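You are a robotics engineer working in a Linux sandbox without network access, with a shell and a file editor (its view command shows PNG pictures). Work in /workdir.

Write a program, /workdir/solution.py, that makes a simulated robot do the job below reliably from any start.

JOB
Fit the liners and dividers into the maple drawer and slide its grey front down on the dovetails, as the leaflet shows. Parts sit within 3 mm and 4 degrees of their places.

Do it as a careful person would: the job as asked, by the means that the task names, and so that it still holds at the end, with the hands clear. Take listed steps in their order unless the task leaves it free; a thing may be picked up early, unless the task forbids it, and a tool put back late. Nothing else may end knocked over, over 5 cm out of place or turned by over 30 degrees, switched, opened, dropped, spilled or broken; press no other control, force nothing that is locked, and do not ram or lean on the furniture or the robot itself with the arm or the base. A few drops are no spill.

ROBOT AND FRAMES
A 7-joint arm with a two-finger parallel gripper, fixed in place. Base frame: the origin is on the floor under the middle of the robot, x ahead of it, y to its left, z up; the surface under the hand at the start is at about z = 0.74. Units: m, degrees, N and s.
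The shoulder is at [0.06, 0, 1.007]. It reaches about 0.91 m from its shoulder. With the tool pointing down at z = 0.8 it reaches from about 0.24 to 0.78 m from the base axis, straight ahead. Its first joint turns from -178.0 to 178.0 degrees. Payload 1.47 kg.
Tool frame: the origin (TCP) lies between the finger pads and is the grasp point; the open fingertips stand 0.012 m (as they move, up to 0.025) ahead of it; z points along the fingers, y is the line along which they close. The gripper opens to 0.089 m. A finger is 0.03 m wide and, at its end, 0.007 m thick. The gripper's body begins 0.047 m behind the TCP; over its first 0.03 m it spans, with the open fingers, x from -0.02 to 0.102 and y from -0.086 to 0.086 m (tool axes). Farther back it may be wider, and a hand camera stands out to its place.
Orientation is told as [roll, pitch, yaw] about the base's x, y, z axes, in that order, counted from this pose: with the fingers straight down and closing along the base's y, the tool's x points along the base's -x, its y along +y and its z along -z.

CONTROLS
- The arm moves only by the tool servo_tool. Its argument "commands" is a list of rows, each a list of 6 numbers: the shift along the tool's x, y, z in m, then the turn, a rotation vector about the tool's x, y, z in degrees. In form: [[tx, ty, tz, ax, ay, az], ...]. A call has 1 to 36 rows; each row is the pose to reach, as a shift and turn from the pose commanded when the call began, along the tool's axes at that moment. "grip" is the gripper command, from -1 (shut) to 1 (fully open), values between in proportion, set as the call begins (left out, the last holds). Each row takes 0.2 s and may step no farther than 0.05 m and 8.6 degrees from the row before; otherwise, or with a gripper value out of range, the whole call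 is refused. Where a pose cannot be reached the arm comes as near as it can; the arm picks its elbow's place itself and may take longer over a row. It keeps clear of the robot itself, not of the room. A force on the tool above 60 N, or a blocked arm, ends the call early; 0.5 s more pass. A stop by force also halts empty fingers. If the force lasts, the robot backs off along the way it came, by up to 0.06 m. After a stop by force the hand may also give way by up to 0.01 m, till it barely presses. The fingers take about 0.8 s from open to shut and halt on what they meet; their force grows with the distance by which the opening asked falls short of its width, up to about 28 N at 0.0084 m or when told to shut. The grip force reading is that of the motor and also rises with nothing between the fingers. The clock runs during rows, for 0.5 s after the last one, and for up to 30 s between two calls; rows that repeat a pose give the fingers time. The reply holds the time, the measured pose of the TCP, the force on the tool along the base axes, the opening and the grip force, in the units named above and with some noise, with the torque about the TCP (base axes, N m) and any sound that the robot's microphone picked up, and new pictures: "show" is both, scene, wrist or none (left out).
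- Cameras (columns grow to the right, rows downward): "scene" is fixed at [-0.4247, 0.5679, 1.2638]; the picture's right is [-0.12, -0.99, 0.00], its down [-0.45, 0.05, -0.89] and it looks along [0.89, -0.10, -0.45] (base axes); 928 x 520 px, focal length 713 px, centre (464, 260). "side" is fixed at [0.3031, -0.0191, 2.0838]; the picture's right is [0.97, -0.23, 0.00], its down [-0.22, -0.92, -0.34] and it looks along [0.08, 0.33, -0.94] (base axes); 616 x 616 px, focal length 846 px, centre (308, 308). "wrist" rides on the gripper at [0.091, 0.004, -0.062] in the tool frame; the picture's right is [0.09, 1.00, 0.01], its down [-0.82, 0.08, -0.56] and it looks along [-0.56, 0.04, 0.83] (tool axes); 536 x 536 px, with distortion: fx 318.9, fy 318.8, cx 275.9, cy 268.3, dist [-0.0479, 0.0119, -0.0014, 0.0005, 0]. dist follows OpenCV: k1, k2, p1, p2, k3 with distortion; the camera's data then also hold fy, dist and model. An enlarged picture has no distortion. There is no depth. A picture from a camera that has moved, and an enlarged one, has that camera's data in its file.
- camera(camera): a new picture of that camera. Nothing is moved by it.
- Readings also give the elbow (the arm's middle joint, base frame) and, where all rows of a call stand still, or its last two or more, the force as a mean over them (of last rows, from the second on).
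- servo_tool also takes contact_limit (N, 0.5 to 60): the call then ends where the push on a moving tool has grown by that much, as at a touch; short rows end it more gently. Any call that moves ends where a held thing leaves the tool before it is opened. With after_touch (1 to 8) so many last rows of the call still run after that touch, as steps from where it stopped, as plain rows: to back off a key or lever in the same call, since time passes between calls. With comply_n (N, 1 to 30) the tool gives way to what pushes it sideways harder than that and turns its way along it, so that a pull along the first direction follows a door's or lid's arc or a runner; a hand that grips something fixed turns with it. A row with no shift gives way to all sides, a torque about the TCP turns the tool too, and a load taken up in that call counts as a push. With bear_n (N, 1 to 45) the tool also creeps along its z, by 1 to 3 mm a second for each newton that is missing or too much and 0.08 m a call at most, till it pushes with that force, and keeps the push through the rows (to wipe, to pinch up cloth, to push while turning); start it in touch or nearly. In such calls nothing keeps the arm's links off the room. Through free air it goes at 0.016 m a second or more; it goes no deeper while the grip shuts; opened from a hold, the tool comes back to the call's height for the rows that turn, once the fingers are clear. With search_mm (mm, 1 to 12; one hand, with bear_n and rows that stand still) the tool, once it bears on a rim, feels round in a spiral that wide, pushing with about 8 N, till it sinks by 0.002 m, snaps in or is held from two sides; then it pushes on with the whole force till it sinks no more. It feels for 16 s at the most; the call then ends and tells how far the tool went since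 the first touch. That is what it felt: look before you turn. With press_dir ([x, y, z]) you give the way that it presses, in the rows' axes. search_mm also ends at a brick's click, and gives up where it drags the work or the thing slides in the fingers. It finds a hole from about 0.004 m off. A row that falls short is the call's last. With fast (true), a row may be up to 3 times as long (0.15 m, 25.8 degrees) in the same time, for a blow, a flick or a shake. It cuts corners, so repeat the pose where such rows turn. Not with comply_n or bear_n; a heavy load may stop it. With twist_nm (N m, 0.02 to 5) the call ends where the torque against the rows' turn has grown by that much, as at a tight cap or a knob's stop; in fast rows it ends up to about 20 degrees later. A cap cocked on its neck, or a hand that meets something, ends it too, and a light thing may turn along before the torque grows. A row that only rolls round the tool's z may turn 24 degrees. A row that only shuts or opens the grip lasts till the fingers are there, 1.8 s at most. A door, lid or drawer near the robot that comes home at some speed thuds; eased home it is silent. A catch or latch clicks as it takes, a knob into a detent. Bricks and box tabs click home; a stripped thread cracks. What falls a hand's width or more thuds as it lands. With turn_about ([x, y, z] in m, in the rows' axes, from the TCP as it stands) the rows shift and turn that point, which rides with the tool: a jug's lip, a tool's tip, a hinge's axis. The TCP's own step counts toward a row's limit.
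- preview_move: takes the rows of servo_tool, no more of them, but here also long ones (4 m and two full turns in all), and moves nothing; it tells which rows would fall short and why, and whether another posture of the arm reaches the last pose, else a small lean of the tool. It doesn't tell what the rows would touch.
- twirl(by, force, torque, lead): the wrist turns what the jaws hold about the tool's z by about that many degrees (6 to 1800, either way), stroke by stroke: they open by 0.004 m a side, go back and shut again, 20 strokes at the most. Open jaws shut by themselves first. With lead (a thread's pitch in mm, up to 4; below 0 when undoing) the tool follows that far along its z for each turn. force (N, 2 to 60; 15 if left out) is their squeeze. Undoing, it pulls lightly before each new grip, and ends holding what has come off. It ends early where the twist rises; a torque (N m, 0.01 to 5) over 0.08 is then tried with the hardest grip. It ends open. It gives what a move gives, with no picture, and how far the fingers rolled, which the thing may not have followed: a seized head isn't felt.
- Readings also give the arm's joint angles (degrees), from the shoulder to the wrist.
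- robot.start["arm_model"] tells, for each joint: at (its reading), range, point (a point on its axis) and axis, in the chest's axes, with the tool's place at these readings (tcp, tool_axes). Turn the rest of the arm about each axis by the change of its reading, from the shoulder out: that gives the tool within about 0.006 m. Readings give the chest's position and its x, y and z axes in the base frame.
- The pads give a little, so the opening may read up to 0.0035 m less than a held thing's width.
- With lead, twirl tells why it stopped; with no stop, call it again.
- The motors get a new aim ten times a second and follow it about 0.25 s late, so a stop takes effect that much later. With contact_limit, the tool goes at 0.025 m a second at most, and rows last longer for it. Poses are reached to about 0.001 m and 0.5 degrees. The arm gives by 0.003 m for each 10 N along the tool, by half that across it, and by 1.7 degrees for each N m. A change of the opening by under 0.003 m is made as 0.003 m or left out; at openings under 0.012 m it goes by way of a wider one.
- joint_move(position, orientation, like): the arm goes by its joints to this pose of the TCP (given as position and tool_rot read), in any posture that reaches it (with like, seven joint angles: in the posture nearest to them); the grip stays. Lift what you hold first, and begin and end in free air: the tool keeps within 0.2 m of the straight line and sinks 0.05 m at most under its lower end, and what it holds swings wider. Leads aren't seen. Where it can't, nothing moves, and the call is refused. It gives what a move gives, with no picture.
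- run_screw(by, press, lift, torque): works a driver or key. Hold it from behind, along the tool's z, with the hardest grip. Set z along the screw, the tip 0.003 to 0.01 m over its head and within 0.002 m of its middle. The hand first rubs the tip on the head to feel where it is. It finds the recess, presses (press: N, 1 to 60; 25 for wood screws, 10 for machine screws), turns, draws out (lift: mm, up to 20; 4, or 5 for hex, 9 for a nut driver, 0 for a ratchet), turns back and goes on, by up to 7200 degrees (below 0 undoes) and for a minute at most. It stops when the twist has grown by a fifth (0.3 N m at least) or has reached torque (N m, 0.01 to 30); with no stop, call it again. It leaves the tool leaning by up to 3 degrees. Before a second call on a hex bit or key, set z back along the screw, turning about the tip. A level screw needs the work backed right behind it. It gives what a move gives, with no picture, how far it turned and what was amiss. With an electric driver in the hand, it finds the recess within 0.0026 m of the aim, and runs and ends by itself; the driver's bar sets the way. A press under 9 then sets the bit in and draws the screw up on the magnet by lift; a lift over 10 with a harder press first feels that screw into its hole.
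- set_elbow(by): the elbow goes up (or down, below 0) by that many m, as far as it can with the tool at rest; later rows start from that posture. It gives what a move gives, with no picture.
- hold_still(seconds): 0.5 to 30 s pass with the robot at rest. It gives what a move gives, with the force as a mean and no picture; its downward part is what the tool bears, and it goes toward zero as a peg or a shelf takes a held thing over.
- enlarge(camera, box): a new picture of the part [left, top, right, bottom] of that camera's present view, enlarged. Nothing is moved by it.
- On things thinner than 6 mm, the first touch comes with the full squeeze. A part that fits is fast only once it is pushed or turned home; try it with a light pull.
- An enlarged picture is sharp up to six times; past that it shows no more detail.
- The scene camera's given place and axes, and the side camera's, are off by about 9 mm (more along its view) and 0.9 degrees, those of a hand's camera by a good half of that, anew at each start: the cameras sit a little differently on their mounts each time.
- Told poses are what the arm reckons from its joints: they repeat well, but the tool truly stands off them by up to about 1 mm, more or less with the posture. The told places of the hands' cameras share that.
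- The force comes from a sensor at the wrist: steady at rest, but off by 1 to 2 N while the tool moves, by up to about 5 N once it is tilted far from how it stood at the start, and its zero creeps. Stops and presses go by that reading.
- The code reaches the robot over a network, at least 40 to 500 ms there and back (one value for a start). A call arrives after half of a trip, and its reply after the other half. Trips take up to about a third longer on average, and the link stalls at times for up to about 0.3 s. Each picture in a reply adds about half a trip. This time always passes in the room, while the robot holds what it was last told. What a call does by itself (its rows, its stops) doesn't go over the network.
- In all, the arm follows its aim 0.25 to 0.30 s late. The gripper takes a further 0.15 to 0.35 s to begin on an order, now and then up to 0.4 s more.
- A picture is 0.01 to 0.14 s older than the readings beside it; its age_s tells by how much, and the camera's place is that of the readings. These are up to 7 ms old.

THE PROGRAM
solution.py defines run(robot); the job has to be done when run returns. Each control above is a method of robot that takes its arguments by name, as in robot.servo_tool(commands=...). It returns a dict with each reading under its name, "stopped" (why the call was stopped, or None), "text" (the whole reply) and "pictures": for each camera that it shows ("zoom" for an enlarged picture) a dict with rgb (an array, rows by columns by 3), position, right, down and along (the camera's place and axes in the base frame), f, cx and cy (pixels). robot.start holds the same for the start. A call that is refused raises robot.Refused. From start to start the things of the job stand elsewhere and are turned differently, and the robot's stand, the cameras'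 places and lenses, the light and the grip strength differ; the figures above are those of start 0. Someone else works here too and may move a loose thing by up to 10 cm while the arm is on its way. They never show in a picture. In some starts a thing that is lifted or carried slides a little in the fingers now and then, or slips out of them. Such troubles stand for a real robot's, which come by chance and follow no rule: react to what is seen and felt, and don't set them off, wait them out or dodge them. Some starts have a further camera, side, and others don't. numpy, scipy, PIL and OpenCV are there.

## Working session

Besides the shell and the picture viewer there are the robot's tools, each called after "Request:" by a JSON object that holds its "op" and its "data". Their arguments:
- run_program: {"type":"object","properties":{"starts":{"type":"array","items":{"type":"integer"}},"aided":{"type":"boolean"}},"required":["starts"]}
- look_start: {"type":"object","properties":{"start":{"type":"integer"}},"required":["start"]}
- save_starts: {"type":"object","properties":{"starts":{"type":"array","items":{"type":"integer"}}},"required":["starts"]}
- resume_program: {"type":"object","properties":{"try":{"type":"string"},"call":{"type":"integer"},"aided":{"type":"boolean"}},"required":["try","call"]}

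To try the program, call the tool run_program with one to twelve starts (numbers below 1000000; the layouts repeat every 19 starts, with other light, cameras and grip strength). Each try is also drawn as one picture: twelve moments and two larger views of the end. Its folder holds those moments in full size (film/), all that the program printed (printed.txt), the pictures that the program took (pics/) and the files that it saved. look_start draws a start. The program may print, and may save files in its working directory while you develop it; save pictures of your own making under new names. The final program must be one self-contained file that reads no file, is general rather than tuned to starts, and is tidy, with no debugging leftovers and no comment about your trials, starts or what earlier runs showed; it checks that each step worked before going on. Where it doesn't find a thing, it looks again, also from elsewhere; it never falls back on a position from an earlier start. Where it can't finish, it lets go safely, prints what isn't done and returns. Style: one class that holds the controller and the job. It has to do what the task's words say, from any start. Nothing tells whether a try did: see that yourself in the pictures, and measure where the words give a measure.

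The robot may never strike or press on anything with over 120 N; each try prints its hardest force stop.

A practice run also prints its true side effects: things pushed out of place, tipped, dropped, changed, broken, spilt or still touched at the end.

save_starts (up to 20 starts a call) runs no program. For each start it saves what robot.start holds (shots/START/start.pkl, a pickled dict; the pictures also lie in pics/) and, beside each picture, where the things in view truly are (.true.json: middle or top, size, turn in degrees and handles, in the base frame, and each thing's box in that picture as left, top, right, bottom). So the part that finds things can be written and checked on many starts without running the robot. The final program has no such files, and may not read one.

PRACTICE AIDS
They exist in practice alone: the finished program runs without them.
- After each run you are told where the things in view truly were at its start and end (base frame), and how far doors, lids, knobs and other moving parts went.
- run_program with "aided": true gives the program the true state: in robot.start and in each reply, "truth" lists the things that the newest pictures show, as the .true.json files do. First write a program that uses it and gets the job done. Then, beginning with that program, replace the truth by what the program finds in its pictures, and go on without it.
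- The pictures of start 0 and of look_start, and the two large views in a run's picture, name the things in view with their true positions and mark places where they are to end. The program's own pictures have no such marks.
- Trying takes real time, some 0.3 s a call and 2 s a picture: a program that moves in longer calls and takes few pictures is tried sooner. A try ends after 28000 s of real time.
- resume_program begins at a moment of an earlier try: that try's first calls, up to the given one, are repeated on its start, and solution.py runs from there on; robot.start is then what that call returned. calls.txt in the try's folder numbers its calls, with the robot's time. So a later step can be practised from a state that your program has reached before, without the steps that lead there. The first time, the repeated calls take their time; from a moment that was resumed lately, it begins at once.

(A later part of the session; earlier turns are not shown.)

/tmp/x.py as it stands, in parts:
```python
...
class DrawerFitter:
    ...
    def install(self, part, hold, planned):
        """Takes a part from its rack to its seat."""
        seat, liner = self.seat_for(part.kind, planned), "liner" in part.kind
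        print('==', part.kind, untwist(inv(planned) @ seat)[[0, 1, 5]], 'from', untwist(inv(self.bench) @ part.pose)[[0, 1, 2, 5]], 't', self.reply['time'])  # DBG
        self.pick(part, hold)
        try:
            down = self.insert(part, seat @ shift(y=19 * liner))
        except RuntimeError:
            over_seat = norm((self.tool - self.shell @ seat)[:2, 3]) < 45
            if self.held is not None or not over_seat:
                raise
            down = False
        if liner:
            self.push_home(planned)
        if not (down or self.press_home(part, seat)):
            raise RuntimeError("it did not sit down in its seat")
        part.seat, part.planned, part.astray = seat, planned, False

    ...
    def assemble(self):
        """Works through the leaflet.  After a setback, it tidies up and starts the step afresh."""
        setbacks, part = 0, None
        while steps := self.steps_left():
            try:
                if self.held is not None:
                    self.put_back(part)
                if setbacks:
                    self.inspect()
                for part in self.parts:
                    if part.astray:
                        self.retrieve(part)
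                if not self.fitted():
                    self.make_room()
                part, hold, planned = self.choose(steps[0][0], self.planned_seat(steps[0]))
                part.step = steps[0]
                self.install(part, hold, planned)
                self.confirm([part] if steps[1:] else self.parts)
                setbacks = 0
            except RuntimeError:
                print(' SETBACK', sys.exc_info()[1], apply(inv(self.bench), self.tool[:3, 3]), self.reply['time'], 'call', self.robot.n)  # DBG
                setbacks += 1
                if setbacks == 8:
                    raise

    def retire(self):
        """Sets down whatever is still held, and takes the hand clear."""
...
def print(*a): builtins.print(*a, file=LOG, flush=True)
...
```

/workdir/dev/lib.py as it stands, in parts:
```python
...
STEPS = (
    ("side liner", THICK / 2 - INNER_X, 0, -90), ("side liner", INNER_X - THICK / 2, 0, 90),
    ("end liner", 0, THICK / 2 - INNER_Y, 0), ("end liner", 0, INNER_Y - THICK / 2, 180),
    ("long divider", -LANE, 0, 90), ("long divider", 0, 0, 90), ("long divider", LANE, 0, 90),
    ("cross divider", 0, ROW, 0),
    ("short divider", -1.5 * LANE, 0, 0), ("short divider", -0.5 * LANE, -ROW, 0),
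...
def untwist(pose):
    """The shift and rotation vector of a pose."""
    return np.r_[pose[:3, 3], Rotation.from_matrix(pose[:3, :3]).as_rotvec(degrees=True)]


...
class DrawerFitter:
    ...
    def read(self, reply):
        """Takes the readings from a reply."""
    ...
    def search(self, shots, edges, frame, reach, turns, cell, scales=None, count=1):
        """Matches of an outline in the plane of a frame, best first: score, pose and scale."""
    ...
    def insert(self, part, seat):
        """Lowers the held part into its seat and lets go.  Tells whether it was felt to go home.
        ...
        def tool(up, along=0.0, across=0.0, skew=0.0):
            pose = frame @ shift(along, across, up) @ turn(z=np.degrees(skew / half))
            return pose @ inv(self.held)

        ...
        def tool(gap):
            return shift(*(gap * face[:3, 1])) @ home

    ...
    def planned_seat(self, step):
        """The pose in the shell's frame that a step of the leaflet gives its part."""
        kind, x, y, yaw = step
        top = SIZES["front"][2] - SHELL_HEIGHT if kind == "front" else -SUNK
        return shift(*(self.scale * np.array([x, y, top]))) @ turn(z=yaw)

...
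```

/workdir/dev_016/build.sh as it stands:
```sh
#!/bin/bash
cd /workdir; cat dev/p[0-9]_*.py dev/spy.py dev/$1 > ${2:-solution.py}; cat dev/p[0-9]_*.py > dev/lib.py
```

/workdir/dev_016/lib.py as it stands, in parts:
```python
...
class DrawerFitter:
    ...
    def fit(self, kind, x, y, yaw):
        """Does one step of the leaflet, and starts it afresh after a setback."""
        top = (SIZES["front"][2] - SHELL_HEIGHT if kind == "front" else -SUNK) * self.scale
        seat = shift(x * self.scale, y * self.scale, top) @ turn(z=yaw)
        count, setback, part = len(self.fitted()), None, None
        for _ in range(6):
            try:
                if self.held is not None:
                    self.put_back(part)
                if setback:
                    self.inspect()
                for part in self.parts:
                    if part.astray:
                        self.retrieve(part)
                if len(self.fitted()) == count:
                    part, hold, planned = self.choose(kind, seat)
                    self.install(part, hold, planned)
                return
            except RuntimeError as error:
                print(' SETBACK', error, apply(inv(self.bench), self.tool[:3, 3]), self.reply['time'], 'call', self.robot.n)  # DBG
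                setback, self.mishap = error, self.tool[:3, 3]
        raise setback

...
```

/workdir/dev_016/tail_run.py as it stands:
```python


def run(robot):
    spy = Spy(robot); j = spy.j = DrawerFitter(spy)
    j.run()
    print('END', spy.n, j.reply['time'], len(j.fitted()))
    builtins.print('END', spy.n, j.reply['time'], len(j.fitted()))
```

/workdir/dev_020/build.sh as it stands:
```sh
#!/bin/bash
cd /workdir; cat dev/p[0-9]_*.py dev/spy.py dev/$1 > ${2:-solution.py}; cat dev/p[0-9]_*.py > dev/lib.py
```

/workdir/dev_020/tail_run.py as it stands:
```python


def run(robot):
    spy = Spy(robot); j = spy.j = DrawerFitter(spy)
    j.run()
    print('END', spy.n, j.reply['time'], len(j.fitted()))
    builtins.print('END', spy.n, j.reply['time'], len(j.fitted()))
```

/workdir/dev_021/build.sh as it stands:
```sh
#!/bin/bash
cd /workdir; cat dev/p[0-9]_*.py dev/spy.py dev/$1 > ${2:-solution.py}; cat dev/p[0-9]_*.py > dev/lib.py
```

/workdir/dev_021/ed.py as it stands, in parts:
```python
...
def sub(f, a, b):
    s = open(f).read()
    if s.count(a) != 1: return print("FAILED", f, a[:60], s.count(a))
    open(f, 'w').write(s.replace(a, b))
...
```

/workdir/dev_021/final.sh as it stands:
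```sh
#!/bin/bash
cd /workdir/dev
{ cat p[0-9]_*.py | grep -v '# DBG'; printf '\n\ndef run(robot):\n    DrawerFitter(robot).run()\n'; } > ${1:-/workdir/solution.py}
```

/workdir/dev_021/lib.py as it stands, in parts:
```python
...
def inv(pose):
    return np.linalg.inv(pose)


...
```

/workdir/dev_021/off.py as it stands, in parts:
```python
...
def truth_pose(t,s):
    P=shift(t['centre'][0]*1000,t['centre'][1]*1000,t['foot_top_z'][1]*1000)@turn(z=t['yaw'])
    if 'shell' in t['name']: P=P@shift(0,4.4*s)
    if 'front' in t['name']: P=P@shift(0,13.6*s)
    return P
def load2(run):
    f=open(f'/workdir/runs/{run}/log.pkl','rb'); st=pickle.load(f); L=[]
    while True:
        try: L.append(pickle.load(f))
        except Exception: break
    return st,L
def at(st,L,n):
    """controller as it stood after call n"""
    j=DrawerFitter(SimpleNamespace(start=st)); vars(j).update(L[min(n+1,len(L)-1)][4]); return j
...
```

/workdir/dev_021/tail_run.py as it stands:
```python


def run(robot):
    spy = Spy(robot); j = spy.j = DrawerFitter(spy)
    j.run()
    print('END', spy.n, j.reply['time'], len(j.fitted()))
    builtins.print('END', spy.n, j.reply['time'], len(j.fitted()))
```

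```bash
cd /workdir && cat > /tmp/t1.py <<'EOF'
import sys,re; sys.path.insert(0,'/workdir/dev')
from off import *
for run in sys.argv[1:]:
    st,L=load2(run); print('---',run)
    n0=max(n for n,l in enumerate(L) if 'clasp' in l[0]); j=at(st,L,n0+1); held=j.held; shown=0
    for n in range(n0,len(L)):
        t,c,k,r,s=L[n]
        if not r or 'position' not in r: continue
        nxt=L[n+1][0] if n+1<len(L) else ''
        if 'lower' in t and 'lower' in nxt: continue
        if t.endswith('insert/rows'): continue
        if 'let_go' in t: break
        j.read(r)
        T={('f' if 'drawer front' in th['name'] else 's'):th for th in r.get('truth') or [] if re.search('drawer front|shell',th['name'])}
        if 'f' not in T: continue
        F=truth_pose(T['f'],j.scale); e=untwist(inv(j.tool@held)@F)
        rel=untwist(inv(truth_pose(T['s'],j.scale)@j.planned_seat(STEPS[-1]))@F) if 's' in T else np.zeros(6)
        print(n,t.split('/')[-3],'inhand',e[[0,1,2,5]].round(1),'h %.0f'%(1000*np.ptp(T['f']['foot_top_z'])),'rel',rel[[0,1,2,5]].round(1),'F',(j.wrench[:3]@F[:3,:3]).round(1),(j.wrench[3:]@F[:3,:3]))
    print(T['f'],j.scale)
EOF
python3 /tmp/t1.py 022_start62 022_start66 | cut -c1-260
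```

```text
--- 022_start62
446 pick inhand [-1.1  0.7  1.4 -0.2] h 98 rel [-348.2  155.8    5.5  -88. ] F [ 0.5 -1.6 -0.3] [ 0.21  0.33 -0.08]
447 pick inhand [-1.   0.5  2.  -0.2] h 99 rel [-348.2  155.8   61.5  -88. ] F [ 0.2 -1.7 -4.7] [ 0.25  0.04 -0.09]
448 rise inhand [-1.6  0.1  1.6 -0.2] h 98 rel [-349.2  155.9  106.5  -88. ] F [ 0.2 -1.6 -4.7] [ 0.24  0.05 -0.09]
449 bring inhand [-0.3  1.5  1.5 -0.7] h 98 rel [  2.6  24.7 105.5   0. ] F [-1.3 -0.1 -5.2] [ 0.04 -0.13  0.  ]
450 travel inhand [-0.4  1.6  1.1 -0.7] h 98 rel [ 1.1  0.7 87.5  0. ] F [-1.1 -0.1 -5.2] [ 0.04 -0.11  0.01]
451 align inhand [-0.3  0.6  1.2 -0.7] h 98 rel [ 1.  -0.3 87.5  0. ] F [-1.1  0.  -5.1] [ 0.03 -0.11  0.01]
452 poise inhand [-0.4  0.6  1.1 -0.7] h 98 rel [ 1.  -0.3 85.5  0. ] F [-1.1 -0.1 -5.1] [ 0.05 -0.13  0.01]
456 lower inhand [ 0.1  1.1  1.2 -0.7] h 99 rel [ 1.1  0.7 59.5  0. ] F [-1.9 -0.5 -1.7] [ 0.07 -0.29 -0.01]
458 lower inhand [-0.5  0.7  1.2 -0.7] h 98 rel [ 1.1  0.7 59.5  0. ] F [-1.6 -0.4 -4.3] [ 0.08 -0.19 -0.01]
463 lower inhand [-0.   0.7  1.7 -0.5] h 99 rel [ 1.  -0.3 58.5  0. ] F [-1.3 -1.  -4.1] [-0.03 -0.26 -0.08]
467 lower inhand [-0.3  1.   1.1 -0.7] h 98 rel [ 0.1  0.8 59.5  0. ] F [-1.5 -0.5 -2.2] [ 0.04 -0.16  0.  ]
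471 lower inhand [-0.4  0.6  1.3 -0.5] h 98 rel [ 2.  -0.4 58.5  0. ] F [-1.8 -0.8 -4.3] [ 0.04 -0.2  -0.06]
475 lower inhand [ 0.3  0.7  1.2 -0.7] h 98 rel [ 2.1  0.6 59.5  0. ] F [-1.3 -0.6 -1.9] [ 0.07 -0.15  0.  ]
479 lower inhand [-0.5  1.1  1.2 -0.7] h 98 rel [-0.9  0.9 59.5  0. ] F [-1.6 -0.6 -1.7] [ 0.07 -0.22  0.01]
481 lower inhand [-0.2  0.7  1.2 -0.7] h 98 rel [ 0.2  1.8 59.5  0. ] F [-1.8 -0.3 -4.3] [ 0.03 -0.21  0.01]
486 lower inhand [-0.4  0.8  1.5 -0.5] h 99 rel [-1.  -0.1 58.5  0. ] F [-1.8 -0.8 -4.2] [ 0.01 -0.32 -0.07]
490 lower inhand [-0.6  1.1  1.2 -0.7] h 98 rel [ 2.2  1.6 59.5  0. ] F [-1.8 -0.6 -1.9] [ 0.12 -0.18 -0.02]
494 lower inhand [-0.   0.6  1.5 -0.5] h 99 rel [ 1.  -0.3 58.5  0. ] F [-1.9 -0.5 -3.5] [ 0.04 -0.26 -0.06]
496 lower inhand [-0.   1.   1.  -0.7] h 98 rel [ 1.3  2.7 59.5  0. ] F [-1.7 -0.4 -4.3] [ 0.05 -0.17  0.01]
500 lower inhand [-0.1  0.8  1.1 -0.7] h 98 rel [ 2.1  0.6 59.5  0. ] F [-2.  -0.9 -1.6] [ 0.1  -0.24 -0.01]
512 lower inhand [-0.4  1.6  0.4 -0.6] h 97 rel [ 0.  -0.2 -0.5  0. ] F [-1.4 -0.1 -2. ] [ 0.   -0.17 -0.05]
{'name': 'grey drawer front', 'centre': [0.283, 0.015, 0.792], 'size': [0.282, 0.044, 0.098], 'yaw': -84.0, 'tilt': 0, 'foot_top_z': [0.743, 0.84]} 0.9675103366591767
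--- 022_start66
399 pick inhand [-0.9  0.7  0.8 -0.4] h 104 rel [335.7 124.5   6.1  93. ] F [ 0.3 -0.2  0.7] [-0.02  0.03 -0.02]
400 pick inhand [-0.8 -0.   0.8 -0.4] h 104 rel [336.7 124.5  61.1  93. ] F [ 0.3 -0.3 -4. ] [0.05 0.06 0.  ]
401 rise inhand [-0.2  0.5  1.1 -0.4] h 104 rel [335.6 125.5 102.1  93. ] F [-0.  -0.1 -4.3] [ 0.01 -0.01  0.  ]
402 bring inhand [-0.6 -0.1  1.7 -0.5] h 105 rel [ -0.6   0.7 103.1  -0. ] F [ 0.1  0.  -4. ] [0.01 0.   0.  ]
403 travel inhand [-0.2  0.2  1.7 -0.4] h 105 rel [ 0.4  0.7 92.1 -0. ] F [-0.   0.1 -4.2] [-0.01 -0.    0.  ]
404 align inhand [-0.2 -0.7  1.6 -0.4] h 105 rel [ 0.4 -0.3 92.1 -0. ] F [ 0.   0.2 -4.3] [-0.05 -0.03  0.01]
405 poise inhand [-0.2 -0.   0.6 -0.4] h 104 rel [-0.6  0.7 89.1 -0. ] F [ 0.2  0.1 -4.4] [-0.01  0.01  0.02]
410 lower inhand [-0.2 -0.8  1.2 -0.4] h 105 rel [ 0.4 -0.3 61.1 -0. ] F [ 0.9  0.3 -3.3] [-0.03  0.05  0.  ]
414 lower inhand [-0.1 -0.3  0.8 -0.4] h 104 rel [-0.6 -0.3 62.1 -0. ] F [ 0.9  0.5 -3.5] [ 0.01  0.03 -0.03]
419 lower inhand [-0.8  0.   0.9 -0.3] h 104 rel [-0.6  0.7 61.1 -0. ] F [ 1.2  0.4 -3.3] [-0.07  0.07 -0.05]
424 lower inhand [-0.3 -0.6  1.1 -0.4] h 105 rel [ 0.5 -1.3 61.1 -0. ] F [ 0.8 -0.  -3.6] [0.03 0.01 0.  ]
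429 lower inhand [-0.8 -0.4  0.6 -0.4] h 104 rel [-1.6  0.6 62.1 -0. ] F [ 1.9 -0.1 -2.9] [-0.04 -0.05  0.01]
437 lower inhand [-0.7  0.2  1.5 -0.4] h 105 rel [ 0.4  0.7 57.1 -0. ] F [ 0.4  0.3 -3.6] [-0.07  0.06 -0.02]
439 lower inhand [-0.3 -0.1  1.  -0.3] h 105 rel [ 0.4  0.7 60.1 -0. ] F [ 1.3  0.1 -3.4] [-0.04  0.03 -0.06]
443 lower inhand [-0.5 -0.6  1.2 -0.4] h 105 rel [-1.6 -0.4 63.1 -0. ] F [ 0.5  0.4 -3.6] [-0.    0.02 -0.03]
449 lower inhand [-1.2  0.   1.1 -0.1] h 106 rel [ 0.4  0.7 59.1 -0. ] F [-0.7 -0.  -3.5] [-0.07  0.26 -0.03]
453 lower inhand [-0.8  0.   0.4 -0.1] h 104 rel [-0.7  1.7 59.1 -0. ] F [ 2.  -0.9 -3.4] [-0.12 -0.02 -0.11]
457 lower inhand [-0.2  0.3  0.3 -0.2] h 104 rel [-0.6 -0.3 61.1 -0. ] F [ 1.1  0.3 -3.6] [-0.07 -0.01  0.  ]
461 lower inhand [-0.4 -0.1  0.4 -0.1] h 104 rel [-0.7  1.7 62.1 -0. ] F [ 0.3 -0.2 -3.6] [-0.07 -0.04 -0.05]
465 lower inhand [-0.7 -0.   1.  -0.2] h 105 rel [ 0.4 -0.3 61.1 -0. ] F [-0.6  0.4 -3.3] [-0.01 -0.    0.  ]
477 lower inhand [-0.7 -0.5  0.5 -0.1] h 104 rel [ 0.4 -0.3  0.1 -0. ] F [ 0.2  0.9 -0.6] [0.01 0.02 0.01]
{'name': 'grey drawer front', 'centre': [0.594, 0.028, 0.787], 'size': [0.3, 0.046, 0.104], 'yaw': 87.0, 'tilt': 0, 'foot_top_z': [0.735, 0.839]} 1.0279326461406482
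```

```bash
cd /workdir/dev && cat > /tmp/e1.py <<'EOF'
from ed import *
sub('p6_run.py','''            except RuntimeError:
''','''            except RuntimeError as error:
''')
sub('p6_run.py','''                if setbacks == 8:
                    raise
''','''                if setbacks == 8:
                    raise
                print(f"Starting over with a {steps[0][0]}: {error}.")
''')
EOF
PYTHONPATH=. python3 /tmp/e1.py; cd /workdir; dev/build.sh tail_run.py /tmp/x.py; dev/final.sh; python3 -m pyflakes solution.py 2>&1 | head; awk 'length>100' solution.py | wc -l; time python3 dev/same.py 020_start40 /workdir/solution.py 2>&1 | tail -8
```

```text
python3.13: No module named pyflakes
0
Starting over with a side liner: it slipped out of the fingers.
020_start40 same 614 0.0002075153555036735
real	1m13.449s
user	1m8.300s
sys	0m4.713s
```

Request:
{"op": "run_program", "data": {"starts": [81,82,83,84,85,86,87,88,89,91,92,96], "aided": false}}

```text
start 81: the program ran to its end; ended at 1175 s after 538 calls; force stops 0; side effects: none; picture: runs/023_start81/film.png
truly, at the start (base frame, m): open drawer shell middle [0.416, 0.03, 0.773], turned -84.0 degrees; grey drawer front middle [0.413, 0.393, 0.797], turned -172.0 degrees; side liner middle [0.436, 0.225, 0.772], turned 8.0 degrees; end liner middle [0.426, 0.299, 0.772], turned 8.0 degrees; side liner middle [0.431, 0.262, 0.772], turned 8.0 degrees; end liner middle [0.421, 0.336, 0.772], turned 8.0 degrees; long divider middle [0.485, -0.143, 0.772], turned 8.0 degrees; long divider middle [0.49, -0.18, 0.772], turned 8.0 degrees; long divider middle [0.495, -0.217, 0.772], turned 8.0 degrees; cross divider middle [0.5, -0.254, 0.772], turned 8.0 degrees; short divider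 middle [0.389, -0.316, 0.772], turned 8.0 degrees; short divider middle [0.468, -0.305, 0.772], turned 8.0 degrees; short divider middle [0.546, -0.295, 0.772], turned 8.0 degrees; short divider middle [0.618, -0.285, 0.772], turned 7.0 degrees; drawer leaflet middle [0.704, 0.107, 0.875], turned -79.0 degrees
truly, at the end (base frame, m): open drawer shell middle [0.416, 0.029, 0.773], turned -84.0 degrees; grey drawer front middle [0.284, 0.015, 0.792], turned -84.0 degrees; side liner middle [0.432, -0.079, 0.775], turned 6.0 degrees; end liner middle [0.322, 0.019, 0.775], turned -84.0 degrees; side liner middle [0.409, 0.139, 0.775], turned -174.0 degrees; end liner middle [0.519, 0.04, 0.775], turned 96.0 degrees; long divider middle [0.427, -0.025, 0.775], turned 6.0 degrees; long divider middle [0.415, 0.084, 0.775], turned 6.0 degrees; long divider middle [0.421, 0.03, 0.775], turned 6.0 degrees; cross divider middle [0.469, 0.034, 0.775], turned -84.0 degrees; short divider middle [0.382, -0.057, 0.775], turned 96.0 degrees; short divider middle [0.424, 0.003, 0.775], turned -84.0 degrees; short divider middle [0.37, 0.052, 0.775], turned 96.0 degrees; short divider middle [0.412, 0.111, 0.775], turned 97.0 degrees; drawer leaflet middle [0.704, 0.107, 0.875], turned -79.0 degrees
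Starting over with a end liner: it slipped out of the fingers.

start 82: the program ran to its end; ended at 899 s after 401 calls; force stops 0; side effects: w end liner1 on the floor; picture: runs/023_start82/film.png
truly, at the start (base frame, m): open drawer shell middle [0.412, -0.026, 0.771], turned 174.0 degrees; grey drawer front middle [0.504, 0.334, 0.796], turned 169.0 degrees; side liner middle [0.469, 0.161, 0.77], turned -11.0 degrees; end liner middle [0.492, 0.275, 0.77], turned -11.0 degrees; side liner middle [0.484, 0.237, 0.77], turned 169.0 degrees; end liner middle [0.374, -0.311, 0.77], turned -11.0 degrees; long divider middle [0.397, -0.197, 0.77], turned -11.0 degrees; long divider middle [0.389, -0.235, 0.77], turned -11.0 degrees; long divider middle [0.382, -0.273, 0.77], turned -11.0 degrees; cross divider middle [0.477, 0.199, 0.77], turned 169.0 degrees; short divider middle [0.244, -0.334, 0.77], turned -11.0 degrees; short divider middle [0.324, -0.35, 0.77], turned -11.0 degrees; short divider middle [0.405, -0.367, 0.77], turned -11.0 degrees; short divider middle [0.497, -0.385, 0.77], turned -13.0 degrees; black lead plug middle [0.325, -0.417, 0.745], turned -79.0 degrees; black lead plug middle [0.337, -0.507, 0.745], turned -101.0 degrees
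truly, at the end (base frame, m): open drawer shell middle [0.411, -0.026, 0.771], turned 174.0 degrees; grey drawer front middle [0.504, 0.334, 0.796], turned 169.0 degrees; side liner middle [0.524, -0.043, 0.773], turned 84.0 degrees; end liner middle [0.492, 0.275, 0.77], turned -11.0 degrees; side liner middle [0.297, -0.02, 0.773], turned -96.0 degrees; end liner middle [-0.496, -0.137, 0.004], turned 175.0 degrees; long divider middle [0.397, -0.197, 0.77], turned -11.0 degrees; long divider middle [0.389, -0.235, 0.77], turned -11.0 degrees; long divider middle [0.382, -0.273, 0.77], turned -11.0 degrees; cross divider middle [0.477, 0.199, 0.77], turned 169.0 degrees; short divider middle [0.244, -0.334, 0.77], turned -11.0 degrees; short divider middle [0.324, -0.35, 0.77], turned -11.0 degrees; short divider middle [0.405, -0.367, 0.77], turned -11.0 degrees; short divider middle [0.497, -0.385, 0.77], turned -13.0 degrees; drawer leaflet middle [0.679, -0.031, 0.872], turned -102.0 degrees
Starting over with a end liner: it slipped out of the fingers.
Starting over with a end liner: it slipped out of the fingers.
Stopped: a end liner has fallen and could not be stood up again.
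Not fitted: end liner, end liner, long divider, long divider, long divider, cross divider, short divider, short divider, short divider, short divider, front

start 83: the program ran to its end; ended at 1040 s after 481 calls; force stops 0; side effects: none; picture: runs/023_start83/film.png
truly, at the start (base frame, m): open drawer shell middle [0.484, 0.008, 0.779], turned -111.0 degrees; grey drawer front middle [0.538, 0.369, 0.805], turned 171.0 degrees; side liner middle [0.51, 0.198, 0.778], turned -9.0 degrees; end liner middle [0.523, 0.274, 0.778], turned -9.0 degrees; side liner middle [0.516, 0.236, 0.778], turned -9.0 degrees; end liner middle [0.529, 0.311, 0.778], turned -9.0 degrees; long divider middle [0.451, -0.165, 0.778], turned -9.0 degrees; long divider middle [0.445, -0.202, 0.778], turned -9.0 degrees; long divider middle [0.439, -0.24, 0.778], turned -9.0 degrees; cross divider middle [0.433, -0.278, 0.778], turned -9.0 degrees; short divider middle [0.305, -0.305, 0.778], turned -9.0 degrees; short divider middle [0.385, -0.318, 0.778], turned -9.0 degrees; short divider middle [0.465, -0.331, 0.778], turned -9.0 degrees; short divider middle [0.539, -0.344, 0.778], turned -10.0 degrees; black lead plug middle [0.425, -0.44, 0.755], turned -96.0 degrees; drawer leaflet middle [0.732, -0.153, 0.881], turned -97.0 degrees
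truly, at the end (base frame, m): open drawer shell middle [0.483, 0.008, 0.779], turned -111.0 degrees; grey drawer front middle [0.354, 0.057, 0.799], turned -111.0 degrees; side liner middle [0.527, 0.111, 0.782], turned 159.0 degrees; end liner middle [0.392, 0.043, 0.782], turned -111.0 degrees; side liner middle [0.447, -0.099, 0.782], turned -21.0 degrees; end liner middle [0.582, -0.03, 0.782], turned 69.0 degrees; long divider middle [0.466, -0.046, 0.782], turned -21.0 degrees; long divider middle [0.487, 0.006, 0.782], turned -21.0 degrees; long divider middle [0.507, 0.058, 0.782], turned -21.0 degrees; cross divider middle [0.533, -0.012, 0.782], turned 69.0 degrees; short divider middle [0.411, -0.054, 0.782], turned -111.0 degrees; short divider middle [0.477, -0.02, 0.782], turned 68.0 degrees; short divider middle [0.451, 0.05, 0.782], turned 69.0 degrees; short divider middle [0.517, 0.085, 0.782], turned 69.0 degrees; drawer leaflet middle [0.732, -0.153, 0.881], turned -97.0 degrees; black lead plug middle [0.425, -0.44, 0.755], turned -96.0 degrees

start 84: the program ran to its end; ended at 1183 s after 485 calls; force stops 0; side effects: none; picture: runs/023_start84/film.png
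truly, at the start (base frame, m): open drawer shell middle [0.339, 0.402, 0.778], turned 50.0 degrees; grey drawer front middle [0.181, 0.737, 0.798], turned 38.0 degrees; side liner middle [0.235, 0.539, 0.778], turned 38.0 degrees; end liner middle [0.188, 0.599, 0.778], turned 38.0 degrees; side liner middle [0.165, 0.629, 0.778], turned 38.0 degrees; end liner middle [0.212, 0.569, 0.778], turned 38.0 degrees; long divider middle [0.461, 0.248, 0.778], turned 38.0 degrees; long divider middle [0.485, 0.218, 0.778], turned 38.0 degrees; long divider middle [0.508, 0.188, 0.778], turned 38.0 degrees; cross divider middle [0.531, 0.158, 0.778], turned 38.0 degrees; short divider middle [0.465, 0.047, 0.778], turned 38.0 degrees; short divider middle [0.529, 0.096, 0.778], turned 38.0 degrees; short divider middle [0.599, 0.151, 0.778], turned 38.0 degrees; short divider middle [0.656, 0.195, 0.778], turned 38.0 degrees; drawer leaflet middle [0.541, 0.592, 0.881], turned -54.0 degrees
truly, at the end (base frame, m): open drawer shell middle [0.339, 0.402, 0.778], turned 50.0 degrees; grey drawer front middle [0.443, 0.314, 0.798], turned 50.0 degrees; side liner middle [0.264, 0.319, 0.781], turned -40.0 degrees; end liner middle [0.259, 0.47, 0.781], turned -130.0 degrees; side liner middle [0.408, 0.49, 0.781], turned 140.0 degrees; end liner middle [0.413, 0.339, 0.781], turned 50.0 degrees; long divider middle [0.3, 0.362, 0.781], turned 140.0 degrees; long divider middle [0.336, 0.405, 0.781], turned 140.0 degrees; long divider middle [0.372, 0.447, 0.781], turned 140.0 degrees; cross divider middle [0.298, 0.437, 0.781], turned 50.0 degrees; short divider middle [0.427, 0.437, 0.781], turned -130.0 degrees; short divider middle [0.354, 0.426, 0.781], turned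 49.0 degrees; short divider middle [0.356, 0.352, 0.781], turned 50.0 degrees; short divider middle [0.282, 0.34, 0.781], turned 50.0 degrees; drawer leaflet middle [0.541, 0.592, 0.881], turned -54.0 degrees
Starting over with a short divider: it slipped out of the fingers.

start 85: the program ran to its end; ended at 1016 s after 459 calls; force stops 0; side effects: none; picture: runs/023_start85/film.png
truly, at the start (base frame, m): open drawer shell middle [0.453, 0.035, 0.767], turned 87.0 degrees; grey drawer front middle [0.474, 0.385, 0.793], turned -180.0 degrees; side liner middle [0.474, 0.324, 0.766], turned 0.0 degrees; end liner middle [0.476, -0.157, 0.766], turned 0.0 degrees; side liner middle [0.474, 0.245, 0.766], turned 0.0 degrees; end liner middle [0.476, -0.275, 0.766], turned -180.0 degrees; long divider middle [0.474, 0.205, 0.766], turned 0.0 degrees; long divider middle [0.476, -0.196, 0.766], turned 0.0 degrees; long divider middle [0.474, 0.284, 0.766], turned 0.0 degrees; cross divider middle [0.476, -0.236, 0.766], turned -180.0 degrees; short divider middle [0.351, -0.325, 0.766], turned 0.0 degrees; short divider middle [0.435, -0.325, 0.766], turned 0.0 degrees; short divider middle [0.519, -0.325, 0.766], turned 0.0 degrees; short divider middle [0.603, -0.324, 0.766], turned 0.0 degrees; drawer leaflet middle [0.734, -0.036, 0.868], turned -84.0 degrees
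truly, at the end (base frame, m): open drawer shell middle [0.454, 0.034, 0.767], turned 87.0 degrees; grey drawer front middle [0.596, 0.026, 0.787], turned 87.0 degrees; side liner middle [0.457, 0.15, 0.77], turned 177.0 degrees; end liner middle [0.556, 0.028, 0.77], turned 87.0 degrees; side liner middle [0.444, -0.082, 0.77], turned -3.0 degrees; end liner middle [0.344, 0.039, 0.77], turned -93.0 degrees; long divider middle [0.454, 0.092, 0.77], turned 177.0 degrees; long divider middle [0.451, 0.033, 0.77], turned 177.0 degrees; long divider middle [0.448, -0.025, 0.77], turned 177.0 degrees; cross divider middle [0.399, 0.036, 0.77], turned -93.0 degrees; short divider middle [0.507, 0.118, 0.77], turned 87.0 degrees; short divider middle [0.452, 0.062, 0.77], turned 87.0 degrees; short divider middle [0.501, 0.001, 0.77], turned 87.0 degrees; short divider middle [0.446, -0.054, 0.77], turned -93.0 degrees; drawer leaflet middle [0.734, -0.036, 0.868], turned -84.0 degrees

start 86: the program ran to its end; ended at 974 s after 445 calls; force stops 0; side effects: none; picture: runs/023_start86/film.png
truly, at the start (base frame, m): open drawer shell middle [0.447, 0.253, 0.778], turned 98.0 degrees; grey drawer front middle [0.436, 0.597, 0.803], turned -167.0 degrees; side liner middle [0.476, 0.426, 0.777], turned 13.0 degrees; end liner middle [0.468, 0.464, 0.777], turned 13.0 degrees; side liner middle [0.56, 0.07, 0.777], turned -167.0 degrees; end liner middle [0.587, -0.043, 0.777], turned -167.0 degrees; long divider middle [0.459, 0.502, 0.777], turned -167.0 degrees; long divider middle [0.45, 0.539, 0.777], turned -167.0 degrees; long divider middle [0.578, -0.005, 0.777], turned 13.0 degrees; cross divider middle [0.569, 0.033, 0.777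], turned 13.0 degrees; short divider middle [0.479, -0.118, 0.777], turned 13.0 degrees; short divider middle [0.555, -0.099, 0.777], turned 12.0 degrees; short divider middle [0.639, -0.08, 0.777], turned 13.0 degrees; short divider middle [0.719, -0.061, 0.777], turned 13.0 degrees; black lead middle [0.538, -0.205, 0.749]; black lead plug middle [0.652, -0.179, 0.753], turned -94.0 degrees
truly, at the end (base frame, m): open drawer shell middle [0.447, 0.251, 0.778], turned 98.0 degrees; grey drawer front middle [0.584, 0.271, 0.798], turned 98.0 degrees; side liner middle [0.459, 0.138, 0.781], turned 8.0 degrees; end liner middle [0.545, 0.265, 0.781], turned 98.0 degrees; side liner middle [0.427, 0.364, 0.781], turned -172.0 degrees; end liner middle [0.34, 0.236, 0.781], turned -82.0 degrees; long divider middle [0.451, 0.194, 0.781], turned -172.0 degrees; long divider middle [0.435, 0.308, 0.781], turned -172.0 degrees; long divider middle [0.443, 0.251, 0.781], turned -172.0 degrees; cross divider middle [0.394, 0.244, 0.781], turned 98.0 degrees; short divider middle [0.481, 0.343, 0.781], turned 98.0 degrees; short divider middle [0.439, 0.28, 0.781], turned 98.0 degrees; short divider middle [0.497, 0.23, 0.781], turned 98.0 degrees; short divider middle [0.456, 0.166, 0.781], turned 98.0 degrees; drawer leaflet middle [0.767, 0.308, 0.879], turned -76.0 degrees

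start 87: the program ran to its end; ended at 2034 s after 852 calls; force stops 0; side effects: none; picture: runs/023_start87/film.png
truly, at the start (base frame, m): open drawer shell middle [0.348, 0.308, 0.76], turned -46.0 degrees; grey drawer front middle [0.179, 0.591, 0.784], turned -143.0 degrees; side liner middle [0.281, 0.458, 0.759], turned 37.0 degrees; end liner middle [0.259, 0.487, 0.759], turned -143.0 degrees; side liner middle [0.531, 0.132, 0.759], turned -143.0 degrees; end liner middle [0.508, 0.162, 0.759], turned -143.0 degrees; long divider middle [0.236, 0.517, 0.759], turned 37.0 degrees; long divider middle [0.575, 0.074, 0.759], turned 37.0 degrees; long divider middle [0.553, 0.103, 0.759], turned 37.0 degrees; cross divider middle [0.214, 0.546, 0.759], turned -143.0 degrees; short divider middle [0.515, -0.03, 0.759], turned 37.0 degrees; short divider middle [0.573, 0.013, 0.759], turned 37.0 degrees; short divider middle [0.635, 0.061, 0.759], turned 37.0 degrees; short divider middle [0.698, 0.109, 0.759], turned 37.0 degrees; drawer leaflet middle [0.583, 0.457, 0.863], turned -52.0 degrees
truly, at the end (base frame, m): open drawer shell middle [0.349, 0.309, 0.76], turned -46.0 degrees; grey drawer front middle [0.254, 0.217, 0.779], turned -46.0 degrees; side liner middle [0.428, 0.234, 0.763], turned 44.0 degrees; end liner middle [0.423, 0.381, 0.763], turned 134.0 degrees; side liner middle [0.276, 0.39, 0.763], turned -136.0 degrees; end liner middle [0.281, 0.243, 0.763], turned -46.0 degrees; long divider middle [0.39, 0.274, 0.763], turned 44.0 degrees; long divider middle [0.352, 0.312, 0.763], turned 44.0 degrees; long divider middle [0.314, 0.351, 0.763], turned 44.0 degrees; cross divider middle [0.387, 0.345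, 0.763], turned -46.0 degrees; short divider middle [0.375, 0.22, 0.763], turned -46.0 degrees; short divider middle [0.371, 0.293, 0.763], turned 135.0 degrees; short divider middle [0.298, 0.298, 0.763], turned -46.0 degrees; short divider middle [0.295, 0.371, 0.763], turned 134.0 degrees; drawer leaflet middle [0.583, 0.457, 0.863], turned -52.0 degrees
Starting over with a side liner: it slipped out of the fingers.
Starting over with a short divider: it slipped out of the fingers.
Starting over with a short divider: it slipped out of the fingers.
Starting over with a short divider: it slipped out of the fingers.
Starting over with a short divider: it slipped out of the fingers.
Starting over with a short divider: it slipped out of the fingers.

start 88: the program ran to its end; ended at 1112 s after 530 calls; force stops 0; side effects: none; picture: runs/023_start88/film.png
truly, at the start (base frame, m): open drawer shell middle [0.399, 0.118, 0.766], turned -77.0 degrees; grey drawer front middle [0.33, 0.482, 0.793], turned -166.0 degrees; side liner middle [0.374, 0.307, 0.765], turned 14.0 degrees; end liner middle [0.364, 0.346, 0.765], turned -166.0 degrees; side liner middle [0.355, 0.384, 0.765], turned -166.0 degrees; end liner middle [0.345, 0.423, 0.765], turned 14.0 degrees; long divider middle [0.463, -0.043, 0.765], turned 14.0 degrees; long divider middle [0.473, -0.081, 0.765], turned 14.0 degrees; long divider middle [0.482, -0.12, 0.765], turned 14.0 degrees; cross divider middle [0.492, -0.158, 0.765], turned 14.0 degrees; short divider middle [0.382, -0.238, 0.765], turned 14.0 degrees; short divider middle [0.464, -0.217, 0.765], turned 14.0 degrees; short divider middle [0.546, -0.196, 0.765], turned 14.0 degrees; short divider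 middle [0.628, -0.175, 0.765], turned 14.0 degrees; black lead plug middle [0.525, -0.324, 0.74], turned -95.0 degrees; black lead middle [0.443, -0.386, 0.737]
truly, at the end (base frame, m): open drawer shell middle [0.4, 0.118, 0.766], turned -77.0 degrees; grey drawer front middle [0.26, 0.087, 0.787], turned -78.0 degrees; side liner middle [0.429, 0.004, 0.769], turned 13.0 degrees; end liner middle [0.3, 0.096, 0.769], turned -77.0 degrees; side liner middle [0.379, 0.234, 0.769], turned -167.0 degrees; end liner middle [0.508, 0.142, 0.769], turned 103.0 degrees; long divider middle [0.416, 0.061, 0.769], turned 13.0 degrees; long divider middle [0.404, 0.119, 0.769], turned 13.0 degrees; long divider middle [0.392, 0.177, 0.769], turned 13.0 degrees; cross divider middle [0.455, 0.13, 0.769], turned 102.0 degrees; short divider middle [0.372, 0.022, 0.769], turned -77.0 degrees; short divider middle [0.411, 0.09, 0.769], turned 102.0 degrees; short divider middle [0.347, 0.137, 0.769], turned -77.0 degrees; short divider middle [0.385, 0.205, 0.769], turned 102.0 degrees; drawer leaflet middle [0.69, 0.129, 0.867], turned -81.0 degrees

start 89: the program ran to its end; ended at 1110 s after 433 calls; force stops 0; side effects: none; picture: runs/023_start89/film.png
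truly, at the start (base frame, m): open drawer shell middle [0.386, 0.232, 0.766], turned -143.0 degrees; grey drawer front middle [0.264, 0.55, 0.792], turned -149.0 degrees; side liner middle [0.576, 0.015, 0.765], turned -149.0 degrees; end liner middle [0.348, 0.395, 0.765], turned 31.0 degrees; side liner middle [0.536, 0.081, 0.765], turned 31.0 degrees; end liner middle [0.308, 0.461, 0.765], turned -149.0 degrees; long divider middle [0.328, 0.428, 0.765], turned 31.0 degrees; long divider middle [0.596, -0.018, 0.765], turned 31.0 degrees; long divider middle [0.556, 0.048, 0.765], turned -149.0 degrees; cross divider middle [0.285, 0.494, 0.765], turned -149.0 degrees; short divider middle [0.515, -0.123, 0.765], turned 31.0 degrees; short divider middle [0.586, -0.081, 0.765], turned 31.0 degrees; short divider middle [0.656, -0.038, 0.765], turned 31.0 degrees; short divider middle [0.727, 0.004, 0.765], turned 31.0 degrees; drawer leaflet middle [0.613, 0.411, 0.868], turned -55.0 degrees
truly, at the end (base frame, m): open drawer shell middle [0.388, 0.221, 0.766], turned -145.0 degrees; grey drawer front middle [0.308, 0.335, 0.786], turned -145.0 degrees; side liner middle [0.484, 0.283, 0.769], turned 125.0 degrees; end liner middle [0.45, 0.133, 0.769], turned 35.0 degrees; side liner middle [0.297, 0.152, 0.769], turned -55.0 degrees; end liner middle [0.331, 0.302, 0.769], turned -145.0 degrees; long divider middle [0.438, 0.251, 0.769], turned -55.0 degrees; long divider middle [0.391, 0.218, 0.769], turned -55.0 degrees; long divider middle [0.344, 0.186, 0.769], turned -55.0 degrees; cross divider middle [0.419, 0.177, 0.769], turned -145.0 degrees; short divider middle [0.292, 0.211, 0.769], turned 35.0 degrees; short divider middle [0.367,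 0.202, 0.769], turned 36.0 degrees; short divider middle [0.385, 0.276, 0.769], turned 34.0 degrees; short divider middle [0.461, 0.267, 0.769], turned 35.0 degrees; drawer leaflet middle [0.613, 0.411, 0.868], turned -55.0 degrees

start 91: the program ran to its end; ended at 996 s after 429 calls; force stops 0; side effects: none; picture: runs/023_start91/film.png
truly, at the start (base frame, m): open drawer shell middle [0.439, 0.08, 0.777], turned -170.0 degrees; grey drawer front middle [0.382, 0.455, 0.803], turned -171.0 degrees; side liner middle [0.411, 0.279, 0.776], turned 9.0 degrees; end liner middle [0.398, 0.356, 0.776], turned 9.0 degrees; side liner middle [0.392, 0.395, 0.776], turned 9.0 degrees; end liner middle [0.404, 0.317, 0.776], turned 9.0 degrees; long divider middle [0.489, -0.196, 0.776], turned 9.0 degrees; long divider middle [0.476, -0.118, 0.776], turned 9.0 degrees; long divider middle [0.483, -0.157, 0.776], turned 9.0 degrees; cross divider middle [0.47, -0.079, 0.776], turned 9.0 degrees; short divider middle [0.374, -0.265, 0.776], turned 9.0 degrees; short divider middle [0.449, -0.253, 0.776], turned 9.0 degrees; short divider middle [0.539, -0.237, 0.776], turned 9.0 degrees; short divider middle [0.621, -0.224, 0.776], turned 9.0 degrees; drawer leaflet middle [0.687, 0.177, 0.879], turned -77.0 degrees; black lead middle [0.437, -0.386, 0.749]
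truly, at the end (base frame, m): open drawer shell middle [0.44, 0.08, 0.777], turned -170.0 degrees; grey drawer front middle [0.415, 0.219, 0.798], turned -170.0 degrees; side liner middle [0.555, 0.097, 0.78], turned 100.0 degrees; end liner middle [0.423, 0.18, 0.78], turned -170.0 degrees; side liner middle [0.326, 0.056, 0.78], turned -80.0 degrees; end liner middle [0.459, -0.027, 0.78], turned 10.0 degrees; long divider middle [0.441, 0.076, 0.78], turned -80.0 degrees; long divider middle [0.384, 0.067, 0.78], turned -80.0 degrees; long divider middle [0.498, 0.086, 0.78], turned -80.0 degrees; cross divider middle [0.45, 0.026, 0.78], turned 10.0 degrees; short divider middle [0.347, 0.112, 0.78], turned 11.0 degrees; short divider middle [0.413, 0.072, 0.78], turned 10.0 degrees; short divider middle [0.461, 0.132, 0.78], turned 10.0 degrees; short divider middle [0.527, 0.092, 0.78], turned 10.0 degrees; drawer leaflet middle [0.687, 0.177, 0.879], turned -77.0 degrees

start 92: the program ran to its end; ended at 1018 s after 446 calls; force stops 0; side effects: none; picture: runs/023_start92/film.png
truly, at the start (base frame, m): open drawer shell middle [0.42, -0.03, 0.768], turned 171.0 degrees; grey drawer front middle [0.532, 0.336, 0.794], turned 167.0 degrees; side liner middle [0.408, -0.191, 0.767], turned -13.0 degrees; end liner middle [0.507, 0.196, 0.767], turned 167.0 degrees; side liner middle [0.398, -0.23, 0.767], turned -13.0 degrees; end liner middle [0.38, -0.307, 0.767], turned 167.0 degrees; long divider middle [0.509, 0.238, 0.767], turned -13.0 degrees; long divider middle [0.49, 0.161, 0.767], turned 167.0 degrees; long divider middle [0.389, -0.268, 0.767], turned -13.0 degrees; cross divider middle [0.518, 0.276, 0.767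], turned 167.0 degrees; short divider middle [0.246, -0.326, 0.767], turned -13.0 degrees; short divider middle [0.328, -0.346, 0.767], turned -13.0 degrees; short divider middle [0.41, -0.365, 0.767], turned -13.0 degrees; short divider middle [0.492, -0.384, 0.767], turned -13.0 degrees
truly, at the end (base frame, m): open drawer shell middle [0.42, -0.03, 0.768], turned 171.0 degrees; grey drawer front middle [0.443, 0.11, 0.788], turned 171.0 degrees; side liner middle [0.304, -0.016, 0.771], turned -99.0 degrees; end liner middle [0.403, -0.139, 0.771], turned -9.0 degrees; side liner middle [0.535, -0.052, 0.771], turned 81.0 degrees; end liner middle [0.437, 0.07, 0.771], turned 171.0 degrees; long divider middle [0.42, -0.034, 0.771], turned -99.0 degrees; long divider middle [0.478, -0.043, 0.771], turned -99.0 degrees; long divider middle [0.362, -0.025, 0.771], turned -99.0 degrees; cross divider middle [0.412, -0.085, 0.771], turned 171.0 degrees; short divider middle [0.342, 0.03, 0.771], turned -9.0 degrees; short divider middle [0.391, -0.029, 0.771], turned -9.0 degrees; short divider middle [0.457, 0.012, 0.771], turned -9.0 degrees; short divider middle [0.506, -0.048, 0.771], turned -9.0 degrees; drawer leaflet middle [0.701, -0.051, 0.869], turned -103.0 degrees; black lead plug middle [0.343, -0.478, 0.742], turned -106.0 degrees

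start 96: the program ran to its end; ended at 1206 s after 537 calls; force stops 0; side effects: none; picture: runs/023_start96/film.png
truly, at the start (base frame, m): open drawer shell middle [0.387, 0.347, 0.764], turned -61.0 degrees; grey drawer front middle [0.184, 0.631, 0.789], turned -143.0 degrees; side liner middle [0.286, 0.497, 0.763], turned 37.0 degrees; end liner middle [0.241, 0.556, 0.763], turned 37.0 degrees; side liner middle [0.263, 0.527, 0.763], turned 37.0 degrees; end liner middle [0.219, 0.586, 0.763], turned 37.0 degrees; long divider middle [0.578, 0.112, 0.763], turned 37.0 degrees; long divider middle [0.533, 0.171, 0.763], turned 37.0 degrees; long divider middle [0.556, 0.141, 0.763], turned 37.0 degrees; cross divider middle [0.511, 0.2, 0.763], turned 37.0 degrees; short divider middle [0.512, 0.004, 0.763], turned 37.0 degrees; short divider middle [0.575, 0.051, 0.763], turned 37.0 degrees; short divider middle [0.638, 0.099, 0.763], turned 37.0 degrees; short divider middle [0.7, 0.146, 0.763], turned 37.0 degrees; black lead middle [0.627, -0.105, 0.737]; black lead plug middle [0.67, -0.032, 0.74], turned -71.0 degrees
truly, at the end (base frame, m): open drawer shell middle [0.392, 0.347, 0.764], turned -60.0 degrees; grey drawer front middle [0.276, 0.281, 0.783], turned -60.0 degrees; side liner middle [0.342, 0.444, 0.767], turned -150.0 degrees; end liner middle [0.31, 0.3, 0.767], turned -60.0 degrees; side liner middle [0.45, 0.255, 0.767], turned 30.0 degrees; end liner middle [0.481, 0.399, 0.767], turned 120.0 degrees; long divider middle [0.423, 0.302, 0.767], turned 30.0 degrees; long divider middle [0.369, 0.397, 0.767], turned 30.0 degrees; long divider middle [0.396, 0.35, 0.767], turned 30.0 degrees; cross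 divider middle [0.438, 0.374, 0.767], turned 120.0 degrees; short divider middle [0.395, 0.255, 0.767], turned 120.0 degrees; short divider middle [0.41, 0.326, 0.767], turned 119.0 degrees; short divider middle [0.341, 0.35, 0.767], turned 120.0 degrees; short divider middle [0.356, 0.42, 0.767], turned 120.0 degrees; drawer leaflet middle [0.6, 0.517, 0.867], turned -59.0 degrees
```

View /workdir/runs/023_start82/film.png

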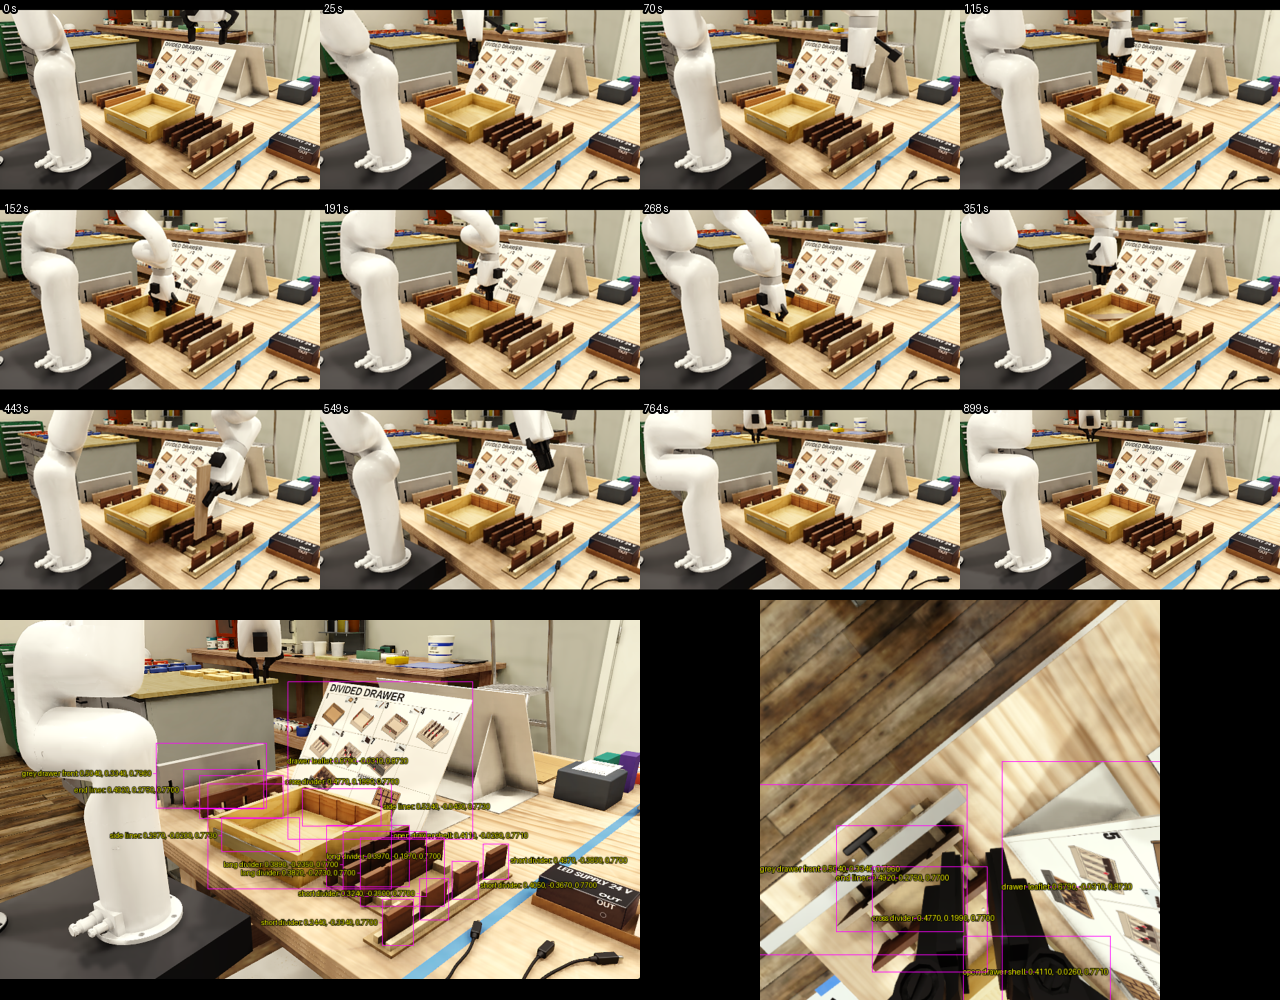

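```bash
cd /workdir && cp solution.py final_023.py && rm -rf dev_023 && mkdir dev_023 && cp dev/p[0-6]*.py dev_023/ && ls runs/023_start82 && ls runs/023_start82/pics | wc -l && sed -n 100,175p runs/023_start82/calls.txt | cut -c1-150
```

```text
calls.txt
film
film.png
pics
printed.txt
solution.py
386
100 218.0 s servo_tool
101 219.6 s servo_tool
102 223.7 s joint_move
103 225.3 s servo_tool
104 226.3 s servo_tool
105 227.7 s servo_tool
106 234.3 s servo_tool
107 239.9 s servo_tool
108 246.6 s servo_tool
109 247.7 s servo_tool
110 248.9 s servo_tool
111 250.2 s servo_tool
112 251.6 s servo_tool
113 253.2 s servo_tool
114 254.9 s servo_tool
115 257.9 s joint_move
116 259.6 s servo_tool
117 264.2 s servo_tool
118 267.9 s servo_tool
119 269.3 s servo_tool
120 271.4 s servo_tool
121 274.5 s joint_move
122 275.5 s servo_tool
123 275.7 s enlarge
124 279.9 s joint_move
125 281.6 s servo_tool
126 282.6 s servo_tool
127 284.1 s servo_tool
128 285.4 s servo_tool
129 289.0 s servo_tool
130 291.1 s servo_tool
131 294.9 s servo_tool
132 296.5 s servo_tool
133 299.3 s joint_move
134 300.7 s joint_move
135 301.7 s servo_tool
136 301.9 s enlarge
137 303.5 s joint_move
138 304.5 s servo_tool
139 304.7 s enlarge
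140 309.7 s joint_move
141 310.8 s servo_tool
142 311.0 s enlarge
143 312.7 s servo_tool
144 316.1 s joint_move
145 317.1 s servo_tool
146 317.3 s enlarge
147 320.0 s joint_move
148 321.1 s servo_tool
149 321.2 s enlarge
150 327.1 s joint_move
151 328.1 s servo_tool
152 328.3 s enlarge
153 330.1 s joint_move
154 331.1 s servo_tool
155 331.3 s enlarge
156 351.5 s joint_move
157 352.5 s servo_tool
158 352.6 s enlarge
159 354.8 s joint_move
160 355.8 s servo_tool
161 356.0 s enlarge
162 359.6 s joint_move
163 360.6 s servo_tool
164 360.8 s enlarge
165 362.7 s joint_move
166 363.7 s servo_tool
167 363.9 s enlarge
168 376.4 s servo_tool
169 378.6 s joint_move
170 381.2 s servo_tool
171 383.9 s servo_tool
172 385.1 s servo_tool
173 388.9 s servo_tool
174 391.0 s servo_tool
175 394.6 s servo_tool
```

```bash
cd /workdir && sed -n 176,215p runs/023_start82/calls.txt | tr '\n' ';' ; df -h /workdir | tail -1; dev/build.sh tail_run.py
```

```text
176 397.3 s servo_tool;177 401.8 s joint_move;178 404.9 s servo_tool;179 406.1 s servo_tool;180 412.7 s servo_tool;181 415.2 s servo_tool;182 416.5 s servo_tool;183 417.7 s servo_tool;184 419.1 s servo_tool;185 420.8 s servo_tool;186 422.0 s servo_tool;187 425.0 s servo_tool;188 427.5 s joint_move;189 429.7 s servo_tool;190 432.4 s servo_tool;191 433.6 s servo_tool;192 437.4 s servo_tool;193 439.9 s servo_tool;194 443.5 s servo_tool;195 445.5 s servo_tool;196 447.9 s joint_move;197 448.9 s servo_tool;198 449.1 s enlarge;199 450.8 s joint_move;200 451.8 s servo_tool;201 452.0 s enlarge;202 455.0 s joint_move;203 456.0 s servo_tool;204 456.2 s enlarge;205 457.9 s servo_tool;206 460.1 s joint_move;207 461.1 s servo_tool;208 461.3 s enlarge;209 462.8 s joint_move;210 463.8 s servo_tool;211 463.9 s enlarge;212 465.8 s joint_move;213 466.8 s servo_tool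;214 466.9 s enlarge;215 468.5 s joint_move;/dev/vda        252G   30G   52G  36% /
```

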